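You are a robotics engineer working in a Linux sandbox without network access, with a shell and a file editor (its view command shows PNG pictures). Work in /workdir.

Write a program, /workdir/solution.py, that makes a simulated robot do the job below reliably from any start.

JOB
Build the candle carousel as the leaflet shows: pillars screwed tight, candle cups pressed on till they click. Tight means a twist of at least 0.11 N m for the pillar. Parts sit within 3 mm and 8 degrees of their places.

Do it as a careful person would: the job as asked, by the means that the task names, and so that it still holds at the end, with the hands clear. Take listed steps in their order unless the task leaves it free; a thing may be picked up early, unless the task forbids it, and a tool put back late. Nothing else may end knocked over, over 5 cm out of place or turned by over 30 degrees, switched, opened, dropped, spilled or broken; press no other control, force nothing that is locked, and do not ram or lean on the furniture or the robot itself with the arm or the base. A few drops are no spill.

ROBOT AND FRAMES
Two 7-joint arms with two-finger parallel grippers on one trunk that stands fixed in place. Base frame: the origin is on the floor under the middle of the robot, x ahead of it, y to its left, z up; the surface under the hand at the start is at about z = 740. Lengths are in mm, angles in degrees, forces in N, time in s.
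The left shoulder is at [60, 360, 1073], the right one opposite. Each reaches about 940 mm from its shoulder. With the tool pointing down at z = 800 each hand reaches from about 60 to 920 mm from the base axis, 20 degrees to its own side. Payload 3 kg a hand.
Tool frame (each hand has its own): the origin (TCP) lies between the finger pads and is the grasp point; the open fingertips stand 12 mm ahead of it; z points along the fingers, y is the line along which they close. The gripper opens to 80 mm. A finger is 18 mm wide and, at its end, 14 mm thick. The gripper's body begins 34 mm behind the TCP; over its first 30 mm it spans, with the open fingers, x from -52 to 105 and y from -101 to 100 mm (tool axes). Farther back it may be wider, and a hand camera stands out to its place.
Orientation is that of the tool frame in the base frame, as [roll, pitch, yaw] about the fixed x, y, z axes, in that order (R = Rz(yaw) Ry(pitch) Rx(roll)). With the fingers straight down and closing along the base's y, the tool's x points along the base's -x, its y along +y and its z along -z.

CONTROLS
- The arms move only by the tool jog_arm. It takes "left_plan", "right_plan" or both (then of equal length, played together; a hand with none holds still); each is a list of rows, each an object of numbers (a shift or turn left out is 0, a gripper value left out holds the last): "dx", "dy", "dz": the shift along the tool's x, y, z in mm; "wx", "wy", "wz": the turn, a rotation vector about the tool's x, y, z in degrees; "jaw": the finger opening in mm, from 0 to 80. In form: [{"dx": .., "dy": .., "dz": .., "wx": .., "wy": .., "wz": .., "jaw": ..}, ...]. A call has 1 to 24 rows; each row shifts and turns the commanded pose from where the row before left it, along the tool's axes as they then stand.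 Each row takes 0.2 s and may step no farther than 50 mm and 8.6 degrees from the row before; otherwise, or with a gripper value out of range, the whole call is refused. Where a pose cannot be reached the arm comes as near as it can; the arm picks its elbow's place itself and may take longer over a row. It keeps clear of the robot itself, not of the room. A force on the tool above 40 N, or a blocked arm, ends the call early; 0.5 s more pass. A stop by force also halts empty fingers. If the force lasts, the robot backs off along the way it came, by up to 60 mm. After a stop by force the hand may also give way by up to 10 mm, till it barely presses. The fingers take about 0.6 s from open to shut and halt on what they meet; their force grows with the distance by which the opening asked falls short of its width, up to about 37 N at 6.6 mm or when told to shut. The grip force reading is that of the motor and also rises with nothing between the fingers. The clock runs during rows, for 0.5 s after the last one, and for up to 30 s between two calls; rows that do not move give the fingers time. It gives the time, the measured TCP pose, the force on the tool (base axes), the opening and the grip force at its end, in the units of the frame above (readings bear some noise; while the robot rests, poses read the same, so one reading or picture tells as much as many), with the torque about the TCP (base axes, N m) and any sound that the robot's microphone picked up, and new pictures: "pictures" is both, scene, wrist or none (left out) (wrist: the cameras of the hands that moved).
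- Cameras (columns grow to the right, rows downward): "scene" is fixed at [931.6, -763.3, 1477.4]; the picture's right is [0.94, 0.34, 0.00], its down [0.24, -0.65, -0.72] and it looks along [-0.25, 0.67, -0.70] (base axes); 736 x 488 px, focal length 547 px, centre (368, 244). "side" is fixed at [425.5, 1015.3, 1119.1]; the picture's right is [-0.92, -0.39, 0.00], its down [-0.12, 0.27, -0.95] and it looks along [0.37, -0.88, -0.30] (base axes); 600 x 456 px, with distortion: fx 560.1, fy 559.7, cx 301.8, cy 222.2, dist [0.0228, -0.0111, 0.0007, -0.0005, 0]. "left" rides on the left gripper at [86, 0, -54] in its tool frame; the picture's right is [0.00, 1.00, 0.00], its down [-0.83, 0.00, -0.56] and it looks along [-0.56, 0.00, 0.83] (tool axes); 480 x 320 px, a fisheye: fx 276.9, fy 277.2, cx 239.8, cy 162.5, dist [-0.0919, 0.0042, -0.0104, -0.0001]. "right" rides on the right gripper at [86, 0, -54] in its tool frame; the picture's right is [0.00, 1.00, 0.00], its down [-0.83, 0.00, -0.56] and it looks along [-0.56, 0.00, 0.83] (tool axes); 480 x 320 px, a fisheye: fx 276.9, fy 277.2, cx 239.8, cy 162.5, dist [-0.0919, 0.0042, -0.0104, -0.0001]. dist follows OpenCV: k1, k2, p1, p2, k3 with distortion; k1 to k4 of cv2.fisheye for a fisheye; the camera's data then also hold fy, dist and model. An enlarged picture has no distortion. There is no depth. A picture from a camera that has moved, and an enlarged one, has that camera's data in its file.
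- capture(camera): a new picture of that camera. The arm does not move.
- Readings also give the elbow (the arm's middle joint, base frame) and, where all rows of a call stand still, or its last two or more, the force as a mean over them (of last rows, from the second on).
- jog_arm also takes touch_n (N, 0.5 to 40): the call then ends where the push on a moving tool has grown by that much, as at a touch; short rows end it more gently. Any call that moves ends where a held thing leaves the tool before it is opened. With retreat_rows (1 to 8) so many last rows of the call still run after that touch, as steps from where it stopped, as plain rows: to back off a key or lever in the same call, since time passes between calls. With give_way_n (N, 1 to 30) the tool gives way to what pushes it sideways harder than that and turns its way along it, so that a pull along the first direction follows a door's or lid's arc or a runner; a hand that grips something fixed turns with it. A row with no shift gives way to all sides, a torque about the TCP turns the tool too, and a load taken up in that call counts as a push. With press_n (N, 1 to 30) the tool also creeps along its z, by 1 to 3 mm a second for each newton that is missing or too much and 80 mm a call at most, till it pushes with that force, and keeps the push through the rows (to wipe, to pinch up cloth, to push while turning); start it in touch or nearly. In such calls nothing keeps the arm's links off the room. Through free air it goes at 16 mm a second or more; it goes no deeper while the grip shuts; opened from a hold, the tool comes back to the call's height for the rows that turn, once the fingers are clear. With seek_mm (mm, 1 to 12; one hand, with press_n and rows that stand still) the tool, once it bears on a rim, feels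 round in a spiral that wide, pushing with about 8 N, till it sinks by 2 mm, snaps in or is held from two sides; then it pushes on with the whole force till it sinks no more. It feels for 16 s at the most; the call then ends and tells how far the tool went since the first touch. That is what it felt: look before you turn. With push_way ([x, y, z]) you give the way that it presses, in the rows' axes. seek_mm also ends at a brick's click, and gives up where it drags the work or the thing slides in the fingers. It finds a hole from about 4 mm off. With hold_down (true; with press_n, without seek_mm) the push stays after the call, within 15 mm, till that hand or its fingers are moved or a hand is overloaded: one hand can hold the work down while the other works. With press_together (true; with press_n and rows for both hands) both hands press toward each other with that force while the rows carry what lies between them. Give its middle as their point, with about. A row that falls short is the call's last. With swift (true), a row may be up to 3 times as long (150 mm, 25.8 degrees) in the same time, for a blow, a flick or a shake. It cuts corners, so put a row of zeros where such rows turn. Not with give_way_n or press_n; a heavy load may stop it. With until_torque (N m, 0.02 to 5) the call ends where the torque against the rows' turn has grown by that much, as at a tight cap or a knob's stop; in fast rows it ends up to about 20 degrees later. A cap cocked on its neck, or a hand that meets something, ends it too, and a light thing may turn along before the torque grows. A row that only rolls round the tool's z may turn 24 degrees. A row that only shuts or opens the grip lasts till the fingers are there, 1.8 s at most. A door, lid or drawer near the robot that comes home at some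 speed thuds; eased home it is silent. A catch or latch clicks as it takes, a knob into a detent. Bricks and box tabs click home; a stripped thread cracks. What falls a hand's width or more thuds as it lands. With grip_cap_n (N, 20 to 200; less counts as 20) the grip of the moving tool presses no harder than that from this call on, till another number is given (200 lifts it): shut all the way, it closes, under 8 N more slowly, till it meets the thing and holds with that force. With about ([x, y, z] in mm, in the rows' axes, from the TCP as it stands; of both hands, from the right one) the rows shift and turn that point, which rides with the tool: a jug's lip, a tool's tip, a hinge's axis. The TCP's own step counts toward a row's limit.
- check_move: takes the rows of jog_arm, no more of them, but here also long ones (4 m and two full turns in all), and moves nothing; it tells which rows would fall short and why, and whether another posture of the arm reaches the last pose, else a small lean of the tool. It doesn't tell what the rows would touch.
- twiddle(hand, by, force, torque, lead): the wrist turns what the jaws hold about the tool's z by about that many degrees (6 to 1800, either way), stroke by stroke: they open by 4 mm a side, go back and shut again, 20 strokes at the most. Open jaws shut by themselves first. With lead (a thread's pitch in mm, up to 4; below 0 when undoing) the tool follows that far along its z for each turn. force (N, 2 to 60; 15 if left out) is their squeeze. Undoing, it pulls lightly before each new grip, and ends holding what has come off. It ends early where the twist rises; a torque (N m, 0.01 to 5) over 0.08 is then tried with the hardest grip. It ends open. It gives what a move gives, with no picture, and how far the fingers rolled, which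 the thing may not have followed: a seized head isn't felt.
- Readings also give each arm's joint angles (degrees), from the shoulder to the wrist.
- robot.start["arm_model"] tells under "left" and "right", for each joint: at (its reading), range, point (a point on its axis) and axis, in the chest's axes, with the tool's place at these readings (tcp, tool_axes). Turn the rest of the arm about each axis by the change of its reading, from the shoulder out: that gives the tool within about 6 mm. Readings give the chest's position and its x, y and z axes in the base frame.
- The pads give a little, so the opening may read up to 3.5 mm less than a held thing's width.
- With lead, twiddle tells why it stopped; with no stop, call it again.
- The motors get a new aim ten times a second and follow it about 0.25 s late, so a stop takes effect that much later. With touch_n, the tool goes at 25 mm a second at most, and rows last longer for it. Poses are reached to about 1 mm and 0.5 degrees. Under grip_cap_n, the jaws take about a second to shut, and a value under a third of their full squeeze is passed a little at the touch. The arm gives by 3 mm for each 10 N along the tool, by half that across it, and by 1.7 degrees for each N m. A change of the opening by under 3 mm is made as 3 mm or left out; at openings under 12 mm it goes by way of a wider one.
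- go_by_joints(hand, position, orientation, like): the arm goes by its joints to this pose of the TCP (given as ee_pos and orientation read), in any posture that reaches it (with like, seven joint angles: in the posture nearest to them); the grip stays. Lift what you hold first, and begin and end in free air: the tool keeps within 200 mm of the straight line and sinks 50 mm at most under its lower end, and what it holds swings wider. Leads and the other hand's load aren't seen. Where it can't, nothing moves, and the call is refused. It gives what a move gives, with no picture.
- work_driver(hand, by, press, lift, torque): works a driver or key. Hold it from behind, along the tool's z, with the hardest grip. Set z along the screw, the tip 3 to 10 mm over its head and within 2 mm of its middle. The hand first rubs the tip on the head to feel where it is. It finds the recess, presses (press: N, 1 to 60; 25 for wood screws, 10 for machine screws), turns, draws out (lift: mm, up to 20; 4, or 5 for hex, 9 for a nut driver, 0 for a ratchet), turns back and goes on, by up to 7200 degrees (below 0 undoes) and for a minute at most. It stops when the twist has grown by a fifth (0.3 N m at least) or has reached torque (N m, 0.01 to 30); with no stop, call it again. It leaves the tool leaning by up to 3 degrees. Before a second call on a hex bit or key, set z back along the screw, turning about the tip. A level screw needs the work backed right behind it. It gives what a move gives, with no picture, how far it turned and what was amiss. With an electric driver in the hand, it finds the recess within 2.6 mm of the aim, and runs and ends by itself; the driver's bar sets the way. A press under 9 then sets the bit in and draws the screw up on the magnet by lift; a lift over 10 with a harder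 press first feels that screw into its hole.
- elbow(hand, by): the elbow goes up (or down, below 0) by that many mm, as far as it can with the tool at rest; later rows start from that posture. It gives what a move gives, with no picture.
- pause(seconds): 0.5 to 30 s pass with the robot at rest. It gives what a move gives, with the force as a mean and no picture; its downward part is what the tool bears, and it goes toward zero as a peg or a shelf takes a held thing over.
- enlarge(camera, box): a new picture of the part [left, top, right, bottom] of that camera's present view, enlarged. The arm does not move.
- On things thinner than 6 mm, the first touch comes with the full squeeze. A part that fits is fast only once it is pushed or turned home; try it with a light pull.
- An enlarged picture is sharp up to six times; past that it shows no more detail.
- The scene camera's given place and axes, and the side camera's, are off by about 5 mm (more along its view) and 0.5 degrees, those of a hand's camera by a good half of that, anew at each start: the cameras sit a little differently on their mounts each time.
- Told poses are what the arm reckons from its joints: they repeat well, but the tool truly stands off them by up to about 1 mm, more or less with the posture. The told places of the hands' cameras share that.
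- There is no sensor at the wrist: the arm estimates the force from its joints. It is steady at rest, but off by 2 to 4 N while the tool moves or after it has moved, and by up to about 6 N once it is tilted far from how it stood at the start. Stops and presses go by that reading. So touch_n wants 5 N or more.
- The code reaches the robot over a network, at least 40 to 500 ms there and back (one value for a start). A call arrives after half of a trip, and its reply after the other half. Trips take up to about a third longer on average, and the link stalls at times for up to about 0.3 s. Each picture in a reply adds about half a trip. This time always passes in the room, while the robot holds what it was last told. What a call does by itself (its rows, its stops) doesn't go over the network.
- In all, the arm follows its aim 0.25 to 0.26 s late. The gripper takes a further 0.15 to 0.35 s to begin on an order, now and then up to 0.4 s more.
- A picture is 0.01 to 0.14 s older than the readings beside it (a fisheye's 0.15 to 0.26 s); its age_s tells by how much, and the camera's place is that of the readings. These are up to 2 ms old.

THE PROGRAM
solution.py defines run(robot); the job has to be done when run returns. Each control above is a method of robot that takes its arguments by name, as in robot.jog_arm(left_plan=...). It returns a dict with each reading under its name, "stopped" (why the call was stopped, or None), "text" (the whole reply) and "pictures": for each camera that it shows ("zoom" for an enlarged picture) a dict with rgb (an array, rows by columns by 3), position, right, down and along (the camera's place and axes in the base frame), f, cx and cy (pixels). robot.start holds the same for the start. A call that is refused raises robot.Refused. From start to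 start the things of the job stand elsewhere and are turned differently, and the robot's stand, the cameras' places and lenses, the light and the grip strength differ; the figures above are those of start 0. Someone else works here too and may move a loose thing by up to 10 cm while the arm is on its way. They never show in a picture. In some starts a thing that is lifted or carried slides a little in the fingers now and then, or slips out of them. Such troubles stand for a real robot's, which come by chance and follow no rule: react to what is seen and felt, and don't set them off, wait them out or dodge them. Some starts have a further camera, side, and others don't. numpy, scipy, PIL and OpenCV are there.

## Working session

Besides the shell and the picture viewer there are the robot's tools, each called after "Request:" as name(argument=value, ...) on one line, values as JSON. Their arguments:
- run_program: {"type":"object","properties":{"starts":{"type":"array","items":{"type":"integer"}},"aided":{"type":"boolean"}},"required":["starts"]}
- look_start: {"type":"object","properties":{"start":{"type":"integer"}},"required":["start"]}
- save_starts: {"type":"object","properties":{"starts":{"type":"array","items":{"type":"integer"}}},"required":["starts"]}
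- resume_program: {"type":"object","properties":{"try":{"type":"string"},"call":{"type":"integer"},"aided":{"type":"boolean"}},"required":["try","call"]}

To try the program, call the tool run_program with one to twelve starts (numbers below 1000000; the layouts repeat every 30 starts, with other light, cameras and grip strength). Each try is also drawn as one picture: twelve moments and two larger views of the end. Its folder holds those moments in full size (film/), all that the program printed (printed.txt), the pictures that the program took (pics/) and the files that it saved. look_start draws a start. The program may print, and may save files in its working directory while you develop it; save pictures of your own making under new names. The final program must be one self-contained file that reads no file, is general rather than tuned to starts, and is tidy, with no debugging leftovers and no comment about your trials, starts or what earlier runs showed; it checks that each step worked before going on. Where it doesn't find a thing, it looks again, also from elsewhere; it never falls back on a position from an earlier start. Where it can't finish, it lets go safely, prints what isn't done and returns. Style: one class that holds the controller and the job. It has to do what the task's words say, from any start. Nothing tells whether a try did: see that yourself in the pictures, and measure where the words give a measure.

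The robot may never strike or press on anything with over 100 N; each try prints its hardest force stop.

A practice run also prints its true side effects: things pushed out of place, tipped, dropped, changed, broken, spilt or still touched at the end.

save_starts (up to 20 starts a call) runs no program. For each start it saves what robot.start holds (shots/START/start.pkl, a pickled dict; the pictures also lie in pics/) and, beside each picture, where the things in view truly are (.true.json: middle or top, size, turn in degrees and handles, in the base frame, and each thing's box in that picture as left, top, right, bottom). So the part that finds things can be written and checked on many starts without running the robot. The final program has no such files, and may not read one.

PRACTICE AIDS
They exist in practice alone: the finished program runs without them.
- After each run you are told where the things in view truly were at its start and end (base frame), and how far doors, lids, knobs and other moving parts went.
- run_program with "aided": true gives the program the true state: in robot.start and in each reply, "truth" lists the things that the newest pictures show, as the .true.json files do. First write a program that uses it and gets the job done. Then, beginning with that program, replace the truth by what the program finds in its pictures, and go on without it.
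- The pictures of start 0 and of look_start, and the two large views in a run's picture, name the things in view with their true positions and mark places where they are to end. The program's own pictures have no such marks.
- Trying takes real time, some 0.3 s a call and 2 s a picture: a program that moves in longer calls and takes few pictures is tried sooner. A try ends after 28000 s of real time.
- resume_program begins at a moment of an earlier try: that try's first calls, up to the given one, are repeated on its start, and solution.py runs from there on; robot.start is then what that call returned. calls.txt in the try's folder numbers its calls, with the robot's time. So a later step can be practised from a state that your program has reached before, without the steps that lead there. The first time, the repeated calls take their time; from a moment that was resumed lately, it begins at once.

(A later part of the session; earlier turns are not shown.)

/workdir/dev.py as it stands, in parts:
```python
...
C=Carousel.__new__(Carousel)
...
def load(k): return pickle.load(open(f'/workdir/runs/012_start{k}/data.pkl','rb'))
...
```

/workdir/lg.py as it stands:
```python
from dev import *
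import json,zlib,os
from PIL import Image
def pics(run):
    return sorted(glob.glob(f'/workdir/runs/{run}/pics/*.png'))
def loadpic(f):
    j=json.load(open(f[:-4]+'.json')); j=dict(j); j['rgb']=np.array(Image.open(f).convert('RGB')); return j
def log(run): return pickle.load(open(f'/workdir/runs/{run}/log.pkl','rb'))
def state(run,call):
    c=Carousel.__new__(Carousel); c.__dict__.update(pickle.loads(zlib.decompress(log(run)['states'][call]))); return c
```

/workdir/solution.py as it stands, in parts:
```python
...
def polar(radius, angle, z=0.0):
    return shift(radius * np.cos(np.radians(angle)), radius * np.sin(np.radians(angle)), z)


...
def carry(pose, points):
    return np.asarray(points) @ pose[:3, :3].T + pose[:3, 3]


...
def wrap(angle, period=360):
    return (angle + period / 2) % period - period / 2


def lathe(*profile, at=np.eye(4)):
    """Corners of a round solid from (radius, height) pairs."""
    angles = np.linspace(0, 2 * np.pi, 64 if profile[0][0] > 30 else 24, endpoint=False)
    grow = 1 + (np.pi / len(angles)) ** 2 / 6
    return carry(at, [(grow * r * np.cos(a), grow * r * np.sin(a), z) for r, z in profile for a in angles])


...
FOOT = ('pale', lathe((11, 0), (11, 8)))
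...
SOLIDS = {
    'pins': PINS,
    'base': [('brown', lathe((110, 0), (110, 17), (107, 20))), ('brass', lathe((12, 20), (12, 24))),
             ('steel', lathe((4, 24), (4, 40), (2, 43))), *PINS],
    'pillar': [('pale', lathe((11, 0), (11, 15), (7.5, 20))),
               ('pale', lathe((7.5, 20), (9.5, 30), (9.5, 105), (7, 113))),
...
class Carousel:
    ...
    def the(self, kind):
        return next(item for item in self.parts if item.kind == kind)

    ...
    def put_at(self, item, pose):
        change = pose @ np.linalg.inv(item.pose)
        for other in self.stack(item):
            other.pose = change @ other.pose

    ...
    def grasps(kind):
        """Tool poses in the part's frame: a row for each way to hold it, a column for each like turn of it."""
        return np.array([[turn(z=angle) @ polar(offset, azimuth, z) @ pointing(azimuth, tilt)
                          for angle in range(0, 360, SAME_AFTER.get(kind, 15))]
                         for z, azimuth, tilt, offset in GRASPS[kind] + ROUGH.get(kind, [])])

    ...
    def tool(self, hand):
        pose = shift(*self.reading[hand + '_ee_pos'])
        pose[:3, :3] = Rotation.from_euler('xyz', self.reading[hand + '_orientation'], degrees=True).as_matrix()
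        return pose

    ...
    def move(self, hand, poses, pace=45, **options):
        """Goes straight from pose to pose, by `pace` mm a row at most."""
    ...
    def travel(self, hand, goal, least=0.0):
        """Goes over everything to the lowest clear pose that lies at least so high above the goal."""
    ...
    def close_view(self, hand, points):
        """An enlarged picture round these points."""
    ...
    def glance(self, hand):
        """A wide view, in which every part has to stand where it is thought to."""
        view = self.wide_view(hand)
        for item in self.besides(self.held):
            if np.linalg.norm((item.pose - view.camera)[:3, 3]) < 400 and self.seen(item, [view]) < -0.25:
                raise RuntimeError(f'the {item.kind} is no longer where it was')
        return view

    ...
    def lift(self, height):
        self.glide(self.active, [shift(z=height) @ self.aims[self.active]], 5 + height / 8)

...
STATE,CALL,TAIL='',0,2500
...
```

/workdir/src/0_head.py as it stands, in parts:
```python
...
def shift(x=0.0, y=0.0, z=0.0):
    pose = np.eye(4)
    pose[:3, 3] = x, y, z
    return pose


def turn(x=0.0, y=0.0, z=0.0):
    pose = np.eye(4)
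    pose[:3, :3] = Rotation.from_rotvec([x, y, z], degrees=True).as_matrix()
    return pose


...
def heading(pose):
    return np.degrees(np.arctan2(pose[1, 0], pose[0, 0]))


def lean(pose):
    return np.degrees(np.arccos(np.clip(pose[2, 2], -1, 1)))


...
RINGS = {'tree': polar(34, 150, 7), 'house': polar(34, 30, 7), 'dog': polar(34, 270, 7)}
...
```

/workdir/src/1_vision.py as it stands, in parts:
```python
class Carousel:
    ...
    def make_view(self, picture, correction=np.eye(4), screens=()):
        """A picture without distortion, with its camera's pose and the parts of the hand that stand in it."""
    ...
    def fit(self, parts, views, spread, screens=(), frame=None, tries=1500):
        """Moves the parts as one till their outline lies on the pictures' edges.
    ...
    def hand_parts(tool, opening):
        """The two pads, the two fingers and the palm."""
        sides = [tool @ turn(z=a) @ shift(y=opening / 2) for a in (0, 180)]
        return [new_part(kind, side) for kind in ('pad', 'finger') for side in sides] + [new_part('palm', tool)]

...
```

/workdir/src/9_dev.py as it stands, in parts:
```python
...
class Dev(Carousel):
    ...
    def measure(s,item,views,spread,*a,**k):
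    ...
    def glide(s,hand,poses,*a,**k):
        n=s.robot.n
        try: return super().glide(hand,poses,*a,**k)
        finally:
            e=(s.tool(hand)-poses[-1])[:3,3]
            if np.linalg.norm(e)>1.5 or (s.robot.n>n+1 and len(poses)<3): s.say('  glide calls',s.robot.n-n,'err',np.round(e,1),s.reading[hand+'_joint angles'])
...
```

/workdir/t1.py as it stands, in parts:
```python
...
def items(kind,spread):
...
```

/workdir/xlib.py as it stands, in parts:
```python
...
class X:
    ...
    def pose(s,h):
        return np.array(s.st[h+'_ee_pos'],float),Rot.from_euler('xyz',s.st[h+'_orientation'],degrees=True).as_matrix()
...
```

View /workdir/pics/m0.png

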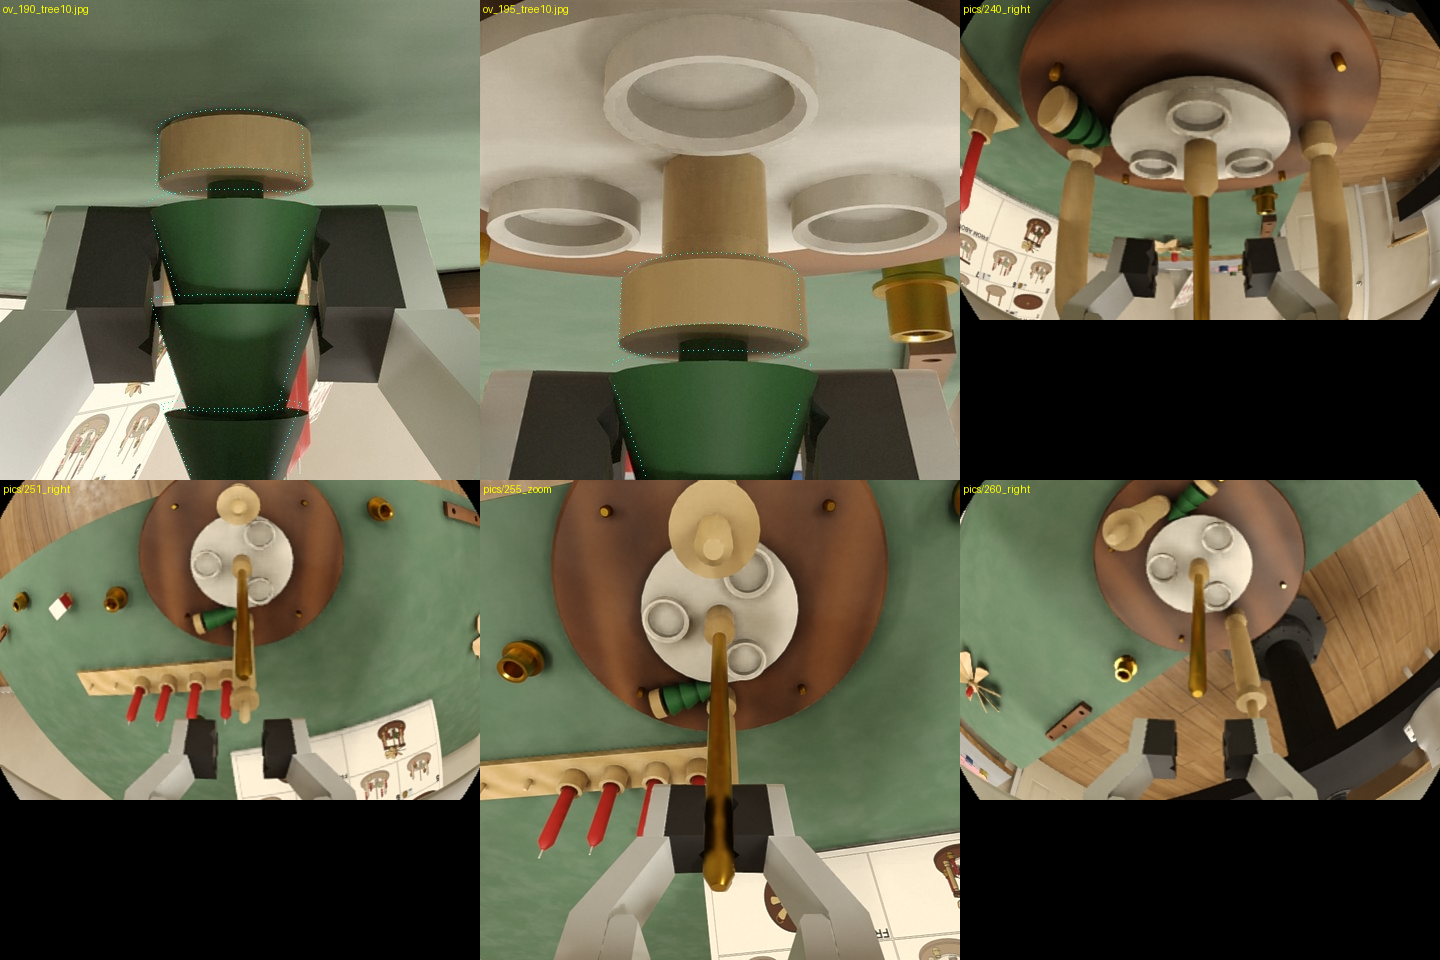

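```bash
cd /workdir; cat >> lg.py <<'E'
class Run:
    def __init__(s,name):
        s.name=name; s.L=log(name)['log']
        calls=[int(l.split()[0]) for l in open(f'/workdir/runs/{name}/calls.txt') if l.split()[-1] in('capture','enlarge')]
        fs=[f for f in pics(name) if not os.path.basename(f).startswith('000')]
        s.file=dict(zip(calls[-len(fs):] if len(fs)<len(calls) else calls,fs)); s.cache={}
    def view(s,tag):
        if tag['call'] not in s.cache:
            s.cache[tag['call']]=C.make_view(loadpic(s.file[tag['call']]),tag['corr'],C.hand_parts(tag['tool'],tag['opening']))
        return s.cache[tag['call']]
    def parts(s,e):
        P={n:SimpleNamespace(serial=n,kind=k,pose=p.copy(),holder=h) for n,k,p,h in e['parts']}
        for p in P.values(): p.holder=P.get(p.holder) if p.holder is not None else None
        return P
    def find(s,call,kind):
        return [e for e in s.L if e['views'][-1]['call']==call and s.parts(e)[e['item']].kind==kind][-1]
def fmt(T): return '(%.1f %.1f %.1f | %.1f l%.1f)'%(*T[:3,3],heading(T),lean(T))
E
cat > t8.py <<'E'
from lg import *
for name,(w,z,w2,z2) in {'016_start61':(186,190,193,195),'016_start77':(157,160,163,165)}.items():
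    R=Run(name); print(name)
    for call,kind in ((w,'tree'),(z,'tree'),(w2,'tree'),(z2,'tree'),(w2,'platter'),(z2,'platter')):
        e=R.find(call if kind=='tree' else z2,kind); tag=e['views'][-1] if kind=='tree' else R.find(call,'tree')['views'][-1]; v=R.view(tag); P=R.parts(e); it=P[e['item']]
        H=shift(*tag['tool'][:3,3])@turn(z=heading(tag['tool']))
        if kind=='platter': P[10].pose=R.find(call,'tree')['after']
        out=[]
        for sp in ((3,3,0,0,0,0),(3,3,3,0,0,0),(3,3,3,4,4,0)):
            if kind=='platter': sp=(*sp[:3],0,0,1)
            it.pose=e['after'].copy(); off=RINGS['tree'] if kind=='platter' else np.eye(4)
            q=C.fit([it],[v],sp,[p for p in P.values() if p is not it],it.pose@off)
            L=np.linalg.inv(H)@it.pose@off; out.append('q%.2f %s %s'%(q,np.round(L[:3,3],1),np.round(np.degrees(L[:2,2]),1) if sp[3] else ''))
        print(call,kind,'Z' if tag['zoom'] else 'W',*out)
E
python3 t8.py
```

```text
016_start61
186 tree W q0.60 [  0.5  -1.2 -79.3]  q0.61 [  0.4  -1.2 -79.3]  q0.62 [  0.4  -1.2 -79.2] [ 0.4 -0. ]
190 tree Z q0.22 [ -1.6  -0.3 -24.2]  q0.47 [ -0.1  -1.  -23. ]  q0.44 [ -0.2  -1.  -23. ] [0.1 0. ]
193 tree W q0.18 [ -2.   -1.1 -24.2]  q0.35 [ -0.8  -0.9 -23.1]  q0.38 [  0.8  -1.  -23.2] [-1.5  0.1]
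195 tree Z q0.33 [ -2.3  -0.5 -24.2]  q0.51 [  1.1  -0.9 -22.5]  q0.45 [  0.2  -0.9 -23.2] [-2.9  0.5]
193 platter W q0.49 [  -0.5   -1.3 -106.8]  q0.51 [  -1.    -1.2 -107.3]  q0.51 [  -1.    -1.2 -107.3] 
195 platter Z q0.37 [ -1.4  -1.1 -53.4]  q0.37 [ -1.6  -1.1 -53.5]  q0.37 [ -1.6  -1.1 -53.5] 
016_start77
157 tree W q0.60 [ -0.1  -1.9 -79. ]  q0.59 [ -0.1  -1.9 -79. ]  q0.61 [ -0.1  -1.9 -78.8] [ 0.6 -0.2]
160 tree Z q0.23 [ -3.4   0.  -23.8]  q0.41 [ -0.3  -0.9 -22.8]  q0.41 [ -0.3  -0.4 -22.7] [ 0.1 -1.1]
163 tree W q0.19 [ -1.8  -1.3 -23.8]  q0.34 [ -0.4  -1.5 -22.8]  q0.36 [ -0.1  -1.1 -22.8] [-0.1 -0.8]
165 tree Z q0.23 [ -2.2  -0.9 -23.8]  q0.47 [  1.6  -1.3 -22. ]  q0.44 [  0.6  -1.4 -22.8] [-2.2 -0.1]
163 platter W q0.47 [  -0.3   -1.9 -105.4]  q0.49 [  -0.8   -1.9 -106. ]  q0.49 [  -0.8   -1.9 -106. ] 
165 platter Z q0.26 [  0.1  -0.3 -51.1]  q0.34 [ -0.9  -0.6 -51.6]  q0.34 [ -0.9  -0.6 -51.6] 
```

```bash
cd /workdir; cat > mk.py <<'E'
import sys,glob,pickle,base64,zlib
from types import SimpleNamespace
import numpy as np
# mk.py main.py [try call] 
src=''.join(open(f).read() for f in sorted(glob.glob('/workdir/src/[0-8]_*.py')))+open('/workdir/src/9_dev.py').read()
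st,call='',0
if len(sys.argv)>3:
    call=int(sys.argv[3]); L=pickle.load(open(f'/workdir/runs/{sys.argv[2]}/log.pkl','rb'))
    if call in L['states']: st=L['states'][call]
    else:
        d=pickle.loads(zlib.decompress(L['states'][max(k for k in L['states'] if k<call)]))
        e=[e for e in L['log'] if e['views'][-1]['call']==call][-1]; P={p.serial:p for p in d['parts']}; tag=e['views'][-1]
        for n,k,p,h in e['parts']: P[n].pose=p; P[n].holder=P.get(h)
        P[e['item']].pose=e['after']; d['active']=tag['hand']; d['aims'][tag['hand']]=tag['tool']; d['held']=P.get(e['held'])
        if d['held']: d['grasp']=np.linalg.inv(d['held'].pose)@tag['tool']
        st=zlib.compress(pickle.dumps(d))
    st=base64.b64encode(st).decode()
open('/workdir/solution.py','w').write(src+f'STATE,CALL,TAIL={st!r},{call},2500\n'+open(sys.argv[1]).read())
E
cat > m_e1.py <<'E'
SOLIDS['foot']=[FOOT]
def rel(c,T):
    t=c.tool(c.active); H=shift(*t[:3,3])@turn(z=heading(t)); L=np.linalg.inv(H)@T; return '%s tilt %s'%(np.round(L[:3,3],1),np.round(np.degrees(L[:2,2]),1))
def look(c,holder,seat,tilt=0):
    item,hand=c.held,c.active; t=c.tool(hand)
    ends=[carry(pose,lathe((16,0),(16,30))) for pose in (holder.pose@seat,item.pose)]
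    v=c.close_view(hand,np.concatenate(ends))
    q1=c.measure(holder,[v],(2.5,2.5,2,tilt,tilt,.5),holder.pose@seat)
    F=shift(*t[:3,3])@turn(z=heading(t))
    q2=c.measure(item,[v],(3,2,3,1,12,0),F); a=rel(c,item.pose)
    q3=c.measure(item,[v],(2,1,2,0,0,0),item.pose,by='foot')
    c.grasp=np.linalg.inv(item.pose)@t
    print('LOOK #%d ring q%.2f'%(c.robot.n,q1),rel(c,holder.pose@seat),'| part q%.2f'%q2,a,'| foot q%.2f'%q3,rel(c,item.pose))
def hover(c,goal):
    hand=c.active; aim=goal@c.grasp; E=[]
    for _ in range(6):
        c.move(hand,[aim,aim],8); e=(goal-c.held.pose)[:3,3]; E.append(np.round(e,1).tolist())
        if np.linalg.norm(e[:2])<.35: break
        aim=shift(*.8*e[:2])@aim
    print('HOVER',E)
def main(c):
    item,hand=c.held,c.active; holder=c.the('platter'); seat=RINGS['tree']
    c.lift(25)
    tools=holder.pose@seat@c.grasps('tree')[2]; k=np.argmin([abs(wrap(heading(t)+101)) for t in tools])
    ang=heading(tools[k])-heading(holder.pose@seat@c.grasp); seat=seat@turn(z=ang)
    c.travel(hand,holder.pose@seat@c.grasp,41); v=c.glance(hand); c.measure(c.the('base'),[v],(5,5,0,0,0,2))
    c.glide(hand,[shift(z=22)@holder.pose@seat@c.grasp],8)
    for off in (0,1,-1,2,-2):
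        look(c,holder,seat)
        az=heading(c.tool(hand)); goal=polar(off,az)@shift(*(holder.pose@seat)[:3,3])@turn(z=heading(item.pose))
        hover(c,shift(z=9)@goal); look(c,holder,seat); keep=holder.pose
        st=c.move(hand,[shift(z=-11)@c.aims[hand]],.8,touch_n=6)
        print('DOWN off',off,'proud %.1f'%(item.pose-goal)[2,3],np.round((item.pose-goal)[:2,3],1),bool(st))
        look(c,holder,seat,3); c.put_at(holder,keep)
        c.glide(hand,[shift(z=18)@c.aims[hand]],4)
E
python3 mk.py m_e1.py 016_start61 190; python3 -m py_compile solution.py
```

```text
(no output)
```

Request:
resume_program(try="016_start61", call=190, aided=true)

```text
start 61: the program ran to its end; ended at 547 s after 50 calls; force stops 0; side effects: carousel tree is still touched; picture: runs/017_start61/film.png
truly, at the start (base frame, mm): carousel base middle [790.0, 4.0, 761.0], turned -95.0 degrees; carousel platter middle [689.0, 190.0, 825.0], turned -90.0 degrees; dog figure middle [623.0, -60.0, 763.0], turned 1.0 degrees; doghouse figure middle [670.0, -357.0, 762.0], turned 108.0 degrees; fir tree figure middle [779.0, -467.0, 766.0], turned 161.0 degrees; crossbeam middle [615.0, 252.0, 746.0], turned -90.0 degrees; fan wheel middle [821.0, 369.0, 765.0], turned -9.0 degrees; red candle middle [829.0, -163.0, 786.0], turned -93.0 degrees; red candle middle [827.0, -205.0, 786.0], turned -93.0 degrees; red candle middle [825.0, -247.0, 786.0], turned -93.0 degrees; red candle middle [823.0, -289.0, 786.0], turned -93.0 degrees; pillar middle [820.0, -337.0, 819.0], turned -3.0 degrees; pillar middle [818.0, -387.0, 819.0], turned -3.0 degrees; candle cup middle [628.0, 44.0, 754.0], turned -145.0 degrees; candle cup middle [922.0, -233.0, 754.0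], turned 150.0 degrees; candle cup middle [641.0, -455.0, 754.0], turned -16.0 degrees
truly, at the end (base frame, mm): carousel base middle [671.0, -117.0, 761.0], turned 172.0 degrees; carousel platter middle [671.0, -117.0, 849.0], turned -11.0 degrees; dog figure middle [677.0, -561.0, 763.0], turned -60.0 degrees; doghouse figure middle [670.0, -357.0, 762.0], turned 108.0 degrees; fir tree figure middle [664.0, -151.0, 812.0], turned 166.0 degrees; crossbeam middle [615.0, 252.0, 746.0], turned -90.0 degrees; fan wheel middle [821.0, 369.0, 765.0], turned -9.0 degrees; red candle middle [829.0, -163.0, 786.0], turned -93.0 degrees; red candle middle [827.0, -205.0, 786.0], turned -93.0 degrees; red candle middle [825.0, -247.0, 786.0], turned -93.0 degrees; red candle middle [823.0, -289.0, 786.0], turned -93.0 degrees; pillar middle [740.0, -127.0, 832.0], turned 11.0 degrees; pillar middle [602.0, -107.0, 832.0], turned 8.0 degrees; candle cup middle [628.0, 44.0, 754.0], turned -145.0 degrees; candle cup middle [922.0, -233.0, 754.0], turned 150.0 degrees; candle cup middle [641.0, -455.0, 754.0], turned -16.0 degrees
```

```bash
cd /workdir; grep -v '^ *$' runs/017_start61/printed.txt | grep -v ' fit ' | cut -c1-230
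```

```text
LOOK #195 ring q0.39 [ -1.4  -0.6 -46.8] tilt [-0.2 -0.2] | part q0.43 [ -0.8  -0.8 -23.4] tilt [-2.6  0.1] | foot q0.48 [ -0.4  -0.9 -23.3] tilt [-2.6  0.1]
HOVER [[-0.0, 0.9, -0.8], [-0.4, -0.4, -0.7], [-0.3, -0.4, -0.7], [0.1, 0.7, -0.7], [0.1, 0.7, -0.7], [0.6, -0.6, -0.6]]
LOOK #202 ring q0.42 [ -0.5   0.2 -32.9] tilt [-0.2 -0.2] | part q0.46 [ -1.6  -0.7 -23.3] tilt [ 0.1 -0.7] | foot q0.49 [ -1.4  -0.3 -23.3] tilt [ 0.1 -0.7]
DOWN off 0 proud -1.1 [0.5 1.1] False
LOOK #204 ring q0.41 [  0.3  -0.1 -23.5] tilt [ 2.9 -0.4] | part q0.39 [ -1.6  -1.  -23.6] tilt [ 0.1 -0.7] | foot q0.45 [ -1.5  -0.6 -23.6] tilt [ 0.1 -0.7]
LOOK #206 ring q0.36 [ -0.1  -0.5 -39.2] tilt [-0.2 -0.2] | part q0.46 [ -1.4  -0.9 -23.5] tilt [0.2 0.1] | foot q0.49 [ -0.9  -1.1 -23.4] tilt [0.2 0.1]
HOVER [[-0.4, -0.2, 0.1], [-0.3, -0.2, 0.1], [-0.3, -0.2, 0.1], [0.1, 0.9, -0.1], [0.6, -0.6, 0.1], [-0.4, -0.4, 0.0]]
LOOK #213 ring q0.41 [ -1.7  -1.7 -32.2] tilt [-0.2 -0.2] | part q0.44 [ -1.4  -1.1 -23.4] tilt [ 0.2 -0.2] | foot q0.49 [ -1.4  -0.7 -23.4] tilt [ 0.2 -0.2]
   #214 right {'touch_n': 6} [665.1, -152.6, 796.5] F [0.4, 2.4, 1.2] Mz -0.11 w 21.7 row 13 (right hand): the force on the tool changed by as much as was asked; the commanded pose now  []
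DOWN off 1 proud 2.4 [0.9 1.2] True
LOOK #215 ring q0.25 [  0.3  -2.3 -26.5] tilt [3.7 0.3] | part q0.38 [ -1.9  -0.4 -23.2] tilt [0.2 0.1] | foot q0.49 [ -1.8  -0.5 -23.3] tilt [0.2 0.1]
LOOK #217 ring q0.40 [ -1.3  -1.5 -42.9] tilt [-0.2 -0.2] | part q0.45 [ -1.6  -1.  -23.1] tilt [ 0.3 -0.3] | foot q0.50 [ -1.2  -0.8 -23.1] tilt [ 0.3 -0.3]
HOVER [[0.4, 0.8, 0.3], [-0.0, 0.2, 0.5]]
LOOK #220 ring q0.40 [ -0.3  -0.6 -31.6] tilt [-0.2 -0.2] | part q0.41 [ -1.7  -0.8 -23.4] tilt [-0.2  0.3] | foot q0.55 [ -1.8  -0.8 -23.4] tilt [-0.2  0.3]
   #221 right {'touch_n': 6} [664.5, -151.3, 793.2] F [0.1, 0.6, 0.1] Mz -0.2 w 21.7 row 14 (right hand): the force on the tool changed by as much as was asked; the commanded pose now  []
DOWN off -1 proud -1.1 [0.3 0.9] True
LOOK #222 ring q0.37 [  0.3  -0.8 -23.2] tilt [ 2.2 -0.1] | part q0.37 [ -1.8  -0.5 -23.3] tilt [-0.3  0.5] | foot q0.49 [ -1.8  -0.6 -23.4] tilt [-0.3  0.5]
LOOK #224 ring q0.38 [  0.3  -0.9 -39.9] tilt [-0.2 -0.2] | part q0.43 [ -1.5  -1.  -23.5] tilt [-0.4  0.4] | foot q0.48 [ -0.8  -1.2 -23.3] tilt [-0.4  0.4]
HOVER [[-0.0, -0.3, -0.0]]
LOOK #226 ring q0.44 [ -2.9  -1.1 -32.5] tilt [-0.2 -0.2] | part q0.38 [ -1.6  -1.  -23.5] tilt [0.2 0.3] | foot q0.57 [ -1.8  -1.  -23.6] tilt [0.2 0.3]
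   #227 right {'touch_n': 6} [664.5, -153.3, 797.0] F [1.9, 2.1, 2.4] Mz -0.19 w 21.7 row 13 (right hand): the force on the tool changed by as much as was asked; the commanded pose now  []
DOWN off 2 proud 2.6 [0.6 1.8] True
LOOK #228 ring q0.35 [ -1.7  -1.3 -27.6] tilt [ 4.2 -0.1] | part q0.45 [  1.2  -0.9 -23.3] tilt [ 0.4 -0.2] | foot q0.36 [  0.2  -1.  -23. ] tilt [ 0.4 -0.2]
LOOK #230 ring q0.43 [ -3.5  -0.8 -43.5] tilt [-0.2 -0.2] | part q0.40 [ -1.6  -0.9 -23.2] tilt [ 0.3 -0.2] | foot q0.50 [ -1.   -0.8 -23.1] tilt [ 0.3 -0.2]
HOVER [[0.9, 0.4, 0.4], [-0.1, 0.8, 0.6], [-0.5, -0.0, 0.6], [0.2, -0.6, 0.5], [0.1, -0.7, 0.6], [-0.1, 0.9, 0.5]]
LOOK #237 ring q0.41 [  0.2  -1.1 -31.6] tilt [-0.2 -0.2] | part q0.40 [ -1.7  -0.7 -23.4] tilt [0.3 0.1] | foot q0.54 [ -1.9  -0.8 -23.5] tilt [0.3 0.1]
   #238 right {'touch_n': 6} [665.0, -150.3, 793.1] F [1.8, 1.1, 2.4] Mz -0.07 w 21.7 row 14 (right hand): the force on the tool changed by as much as was asked; the commanded pose now  []
DOWN off -2 proud -1.3 [0.5 0.2] True
LOOK #239 ring q0.35 [  0.8  -0.8 -23.6] tilt [ 3.3 -0.3] | part q0.42 [ -1.8  -1.3 -23.4] tilt [ 0.3 -0.1] | foot q0.46 [ -2.   -0.8 -23.5] tilt [ 0.3 -0.1]
#240 t547 ===== end cpu 14
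```

```bash
cd /workdir; ls; wc -l src/*.py; cat src/0_head.py
```

```text
__pycache__
cal.pkl
dev.py
e1.py
f0.txt
f1.txt
fake.py
lay.py
lg.py
m_e1.py
m_full.py
m_survey.py
mk.py
mont.py
p.sh
pics
prof.out
rect.py
runs
shots
solution.py
src
start0
t1.py
t2.py
t3.py
t4.py
t4p.py
t5.py
t6.py
t7.py
t8.py
xlib.py
  218 src/0_head.py
  312 src/1_vision.py
   96 src/2_motion.py
  181 src/3_move.py
  358 src/4_job.py
   66 src/9_dev.py
 1231 total
"""Builds the candle carousel in the order of its leaflet.

Lengths are in mm, angles in degrees, poses are 4 x 4 matrices in the base frame.
Every part is a set of convex solids with its origin under the middle of its foot.
The same solids serve to find a part by its colours, to measure it by its edges
and to keep the hands clear of it.
"""
from functools import lru_cache
from itertools import count, product
from types import SimpleNamespace

import cv2
import numpy as np
from scipy.ndimage import maximum_filter1d
from scipy.spatial import ConvexHull
from scipy.spatial.transform import Rotation


def shift(x=0.0, y=0.0, z=0.0):
    pose = np.eye(4)
    pose[:3, 3] = x, y, z
    return pose


def turn(x=0.0, y=0.0, z=0.0):
    pose = np.eye(4)
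    pose[:3, :3] = Rotation.from_rotvec([x, y, z], degrees=True).as_matrix()
    return pose


def polar(radius, angle, z=0.0):
    return shift(radius * np.cos(np.radians(angle)), radius * np.sin(np.radians(angle)), z)


def pointing(azimuth, tilt=0.0):
    """A hand whose camera is on the side of the azimuth, with its fingers tilted toward that side."""
    return turn(z=azimuth) @ turn(y=-tilt) @ turn(x=180)


def carry(pose, points):
    return np.asarray(points) @ pose[:3, :3].T + pose[:3, 3]


def heading(pose):
    return np.degrees(np.arctan2(pose[1, 0], pose[0, 0]))


def lean(pose):
    return np.degrees(np.arccos(np.clip(pose[2, 2], -1, 1)))


def wrap(angle, period=360):
    return (angle + period / 2) % period - period / 2


def lathe(*profile, at=np.eye(4)):
    """Corners of a round solid from (radius, height) pairs."""
    angles = np.linspace(0, 2 * np.pi, 64 if profile[0][0] > 30 else 24, endpoint=False)
    grow = 1 + (np.pi / len(angles)) ** 2 / 6
    return carry(at, [(grow * r * np.cos(a), grow * r * np.sin(a), z) for r, z in profile for a in angles])


def mouth(radius, z, at=np.eye(4)):
    """The rim of a hole, as a thin disc."""
    return lathe((radius, z - 0.3), (radius, z), at=at)


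def prism(half_width, *side):
    """Corners of a solid from its (x, z) side view."""
    return np.array([(x, y, z) for x, z in side for y in (-half_width, half_width)], float)


def box(xs, ys, zs):
    return np.array(list(product(xs, ys, zs)), float)


STUDS = [polar(71, a, 20) for a in (0, 180)]
PEGS = [polar(90, a, 20) for a in (45, 135, 315, 225)]
RINGS = {'tree': polar(34, 150, 7), 'house': polar(34, 30, 7), 'dog': polar(34, 270, 7)}
HOLDERS = [shift(x, 0, 8) for x in (-112, -70, -28, 14)]
SPIKES = [shift(x, 0, 8) for x in (62, 112)]
FOOT = ('pale', lathe((11, 0), (11, 8)))
BLADE = carry(shift(z=15) @ turn(x=31), [(x, s * y, z) for x, y in ((14, 4.5), (78, 17), (85, 9))
                                         for s in (-1, 1) for z in (-1, 1)])
PINS = ([('steel', lathe((3, 0), (3, 12), at=p)) for p in STUDS]
        + [('brass', lathe((3, 0), (3, 6.5), (2, 8), at=p)) for p in PEGS])
SOLIDS = {
    'pins': PINS,
    'base': [('brown', lathe((110, 0), (110, 17), (107, 20))), ('brass', lathe((12, 20), (12, 24))),
             ('steel', lathe((4, 24), (4, 40), (2, 43))), *PINS],
    'pillar': [('pale', lathe((11, 0), (11, 15), (7.5, 20))),
               ('pale', lathe((7.5, 20), (9.5, 30), (9.5, 105), (7, 113))),
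               ('pale', lathe((7, 113), (11, 119), (11, 125))), ('pale', lathe((4, 125), (4, 140), (2, 143)))],
    'platter': [('white', lathe((50, 0), (50, 7))), ('pale', lathe((9, 7), (9, 31), (4, 38))),
                ('brass', lathe((4, 38), (4, 170)))]
               + [('white', s) for p in RINGS.values() for s in (lathe((15, 0), (15, 6), at=p), mouth(11.7, 6, p))],
    'tree': [FOOT, ('green', lathe((12, 11), (7, 23.5))), ('green', lathe((11, 23.5), (6, 36))),
             ('green', lathe((9, 36), (0.7, 52)))],
    'house': [FOOT, ('red', prism(9, (-10, 8), (10, 8), (10, 31), (0, 41.3), (-10, 31))),
              ('white', prism(10.6, (-12.8, 30), (-11.5, 28.7), (0, 41), (0, 43))),
              ('white', prism(10.6, (12.8, 30), (11.5, 28.7), (0, 41), (0, 43))),
              ('black', prism(0.3, (-5, 8), (5, 8), (5, 20), (2.5, 24), (-2.5, 24), (-5, 20)) - (0, 9, 0))],
    'dog': [FOOT, ('brown', prism(7, (-10, 8), (9, 8), (8, 33.5), (-1.5, 33.5), (-11, 16))),
            ('brown', prism(7, (-2, 34), (9, 33.5), (15, 37), (15, 41.5), (8.4, 47), (-2, 47))),
            ('red', box((-2, 9), (-7.4, 7.4), (30.5, 33.5))), ('black', box((-1.7, 4), (-8.2, 8.2), (34.4, 46.2)))],
    'cup': [('brass', lathe((11, 0), (11, 7))), ('brass', lathe((11, 7), (15, 9), (15, 11))),
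            ('brass', lathe((10.5, 11), (10.5, 28))), ('brass', mouth(8, 28))],
    'candle': [('red', lathe((6.5, 0), (6.5, 63), (2, 69))), ('white', lathe((0.6, 69), (0.6, 76)))],
    'beam': [('brown', box((-85, 85), (-11, 11), (0, 12))), ('brown', mouth(5.25, 12))]
            + [('brown', mouth(4.75, 12, shift(x))) for x in (-71, 71)],
    'fan': [('pale', lathe((15, 0), (15, 25), (8, 29))), ('red', lathe((8, 29), (8, 47), (5, 50)))]
           + [('pale', carry(turn(z=a), BLADE)) for a in range(0, 360, 45)],
    'rack': [('pale', box((-134, 134), (-24, 24), (0, 8)))]
            + [('pale', s) for p in HOLDERS for s in (lathe((12, 0), (12, 18), at=p), mouth(7.5, 18, p))],
    'leaflet': [('white', prism(212, (0, 0), (148, 260), (149, 259), (1, 0))), ('white', box((2, 190), (-212, 212), (0, 1)))],
    'pad': [('black', np.r_[box((-8.8, 8.8), (0, 9.5), (-5.5, 9.7)), box((-6, 6), (0, 9.5), (12,))])],
    'finger': [('steel', box((-8.8, 8.8), (9.8, 14), (-5.5, 12))),
               ('steel', np.r_[box((-8.5, 8.5), (7.6, 14), (-5.6,)), box((-11, 11), (14, 26), (-23, -36))])],
    'palm': [('white', np.r_[box((-21, 21), (-100, 100), (-34,)), box((-32, 32), (-100, 100), (-100, -75))])],
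    'wrist': [('black', box((-52, -30), (-15, 15), (-85, -43))),
              ('black', carry(shift(93, 0, -66) @ turn(y=-34), box((-14, 14), (-14, 14), (-14, 14)))),
              ('black', prism(10, (28, -101), (28, -84), (82, -63), (88, -82))),
              ('white', lathe((46, -195), (46, -100))), ('black', box((-30, 30), (-104, 104), (-145, -85)))],
}
# Each colour is a stretch in (log red/green, log blue/green, log brightness) against the table's, and its scatter.
COLOURS = {
    'table': ((0, 0, 0.15), (0, -0.03, -0.7), (0.06, 0.08, 0.3)),
    'white': ((0.23, 0.15, 0.8), (0.23, 0.12, 0.1), (0.06, 0.07, 0.3)),
    'pale': ((0.32, -0.03, 0.5), (0.45, -0.35, -0.2), (0.05, 0.08, 0.3)),
    'brown': ((0.45, 0.05, 0.05), (0.8, -0.55, -1.0), (0.08, 0.1, 0.4)),
    'brass': ((0.35, -0.6, 0), (0.75, -2.2, -1.5), (0.15, 0.18, 0.8)),
    'green': ((-0.3, -0.35, -0.6), (-0.62, -0.58, -0.9), (0.1, 0.15, 0.6)),
    'red': ((1.05, -0.1, -0.4), (1.7, -0.1, -1.0), (0.13, 0.25, 0.6)),
}
OTHER, HIDDEN = len(COLOURS), len(COLOURS) + 1
KINDS = ('leaflet', 'base', 'platter', 'fan', 'rack', 'beam', 'cup', 'cup', 'cup', 'cup', 'tree', 'house', 'dog')
# The turns at which a part is looked for, and the turn after which its outline repeats.
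TURNS = dict(leaflet=range(-42, 43, 6), fan=range(0, 45, 5), rack=range(0, 360, 5), beam=range(0, 180, 6),
             house=(0, 60, 120), dog=range(0, 360, 60))
PERIODS = dict(base=180, platter=120, fan=45, house=360, dog=360)
# The ways to hold each part: (height, azimuth, tilt, offset toward the azimuth). The rough ones only serve to set
# it down somewhere handier. SAME_AFTER gives the turn that makes no difference to a part that isn't round.
SQUARE = [(25, a, t, 0) for t in (0, -15, -30, -36, 15, 30) for a in range(0, 360, 90)]
GRASPS = {
    'base': [(39, 0, t, 0) for t in (0, -10, -20, -30)],
    'pillar': [(121, 0, t, 0) for t in (0, -10, -20)],
    'platter': [(158, 0, t, 0) for t in (0, -10, -20)],
    'tree': [(24, 0, t, 0) for t in (0, -15, -30, -36)],
    'house': SQUARE,
    'dog': SQUARE,
    'cup': [(26, 0, t, 0) for t in (0, -10, -20, -30, 15, 30)],
    'candle': [(54, 0, t, 0) for t in (0, -10, -20, -30, 15, 30)],
    'beam': [(14.5, 0, 0, x) for x in (-36, 36)],
    'fan': [(44, 0, t, 0) for t in (0, -10, -20)],
}
STRETCHED = [(29, 0, 20, -2), (30, 0, 33, -4), (31, 0, 43, -6)]
ASKEW = [(h, a, t, x) for h, _, t, x in [(26, 0, 0, 0), *STRETCHED] for a in range(0, 360, 15)]
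ROUGH = dict(tree=STRETCHED, cup=STRETCHED, house=ASKEW, dog=ASKEW, fan=[(45, 0, -32, 2), (45, 0, 33, -2), (46, 0, 43, -4)],
             candle=[(58, 0, -42, 2)], pillar=[(121, 0, -35, 0)], platter=[(158, 0, -35, 0)],
             beam=[(15.5, 0, t, 0) for t in (0, 20, 35)])
SAME_AFTER = dict(beam=180, house=360, dog=360)
ROUND = ('pillar', 'candle', 'cup', 'tree')
DEPTHS = dict(pillar=12, platter=19, tree=6, house=6, dog=6, cup=8, candle=18, beam=49, fan=20)
WIDTHS = dict(base=8, pillar=22, platter=8, tree=24, house=28, dog=26, cup=24, candle=13, beam=22, fan=16)
HANDS = dict(left=1, right=-1)
MARGINS = (1.5, 3, 4.5, 7.5, 12)
CELL, CORNER, EXTENT = 1.5, np.array([390.0, -825.0]), (1100, 580)


@lru_cache(None)
def shape(kind):
    """Faces and edges of a part's solids, points along the edges, and coloured points within."""
    planes, firsts, edges, sides, dots, inner = [], [], [], [], [], []
    hulls = [ConvexHull(corners) for _, corners in SOLIDS[kind]]
    random = np.random.default_rng(0)
    for (colour, corners), hull in zip(SOLIDS[kind], hulls):
        first_edge = len(edges)
        firsts.append(sum(map(len, planes)))
        planes.append(np.unique(hull.equations.round(4), axis=0))
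        for face, others in enumerate(hull.neighbors):
            for k, other in enumerate(others):
                if other > face and hull.equations[face, :3] @ hull.equations[other, :3] < 0.9999:
                    edges.append(corners[np.delete(hull.simplices[face], k)])
                    sides.append(hull.equations[[face, other]])
        dots.append(np.concatenate([np.linspace(a, b, 2 + int(np.linalg.norm(b - a) / 4)) for a, b in edges[first_edge:]]))
        if colour in COLOURS:
            number = int(150 * hull.area / sum(h.area for h in hulls))
            mixed = random.beta(0.5, 0.5, (number, 1))
            points = mixed * random.choice(dots[-1], number) + (1 - mixed) * random.choice(dots[-1], number)
            inner += [(colour, p) for p in 0.85 * points + 0.15 * corners.mean(0)]
    corners, sides = np.concatenate([c for _, c in SOLIDS[kind]]), np.array(sides)
    middle = (corners.min(0) + corners.max(0)) / 2
    if kind in ('house', 'dog', 'tree', 'cup'):
        inner += [('table', p) for p in lathe((28, 0), (32, 0))]
    return SimpleNamespace(planes=np.concatenate(planes), firsts=firsts, edges=np.array(edges), sides=sides,
                           sharp=(sides[:, 0, :3] * sides[:, 1, :3]).sum(1) < 0.88, corners=corners,
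                           dots=dots, inner=inner,
                           middle=middle, radius=np.linalg.norm(corners - middle, axis=1).max())


@lru_cache(None)
def skin(kind):
    """Points about 5 mm apart all over a part's surface."""
    points = list(shape(kind).dots)
    for _, corners in SOLIDS[kind]:
        planes = ConvexHull(corners).equations
        grid = box(*(np.arange(low, high, 5) for low, high in zip(corners.min(0), corners.max(0))))
        gaps = grid @ planes[:, :3].T + planes[:, 3]
        points.append((grid - planes[gaps.argmax(1), :3] * gaps.max(1)[:, None])[abs(gaps.max(1) + 2.5) < 2.6])
    points = np.concatenate(points)
    return points[np.unique((points / 4).round(), axis=0, return_index=True)[1]]


def new_part(kind, pose, holder=None, serials=count()):
    """A thing in the room. Its holder is the part that it stands in or on, if that isn't the table."""
    return SimpleNamespace(serial=next(serials), kind=kind, pose=pose, holder=holder)
```

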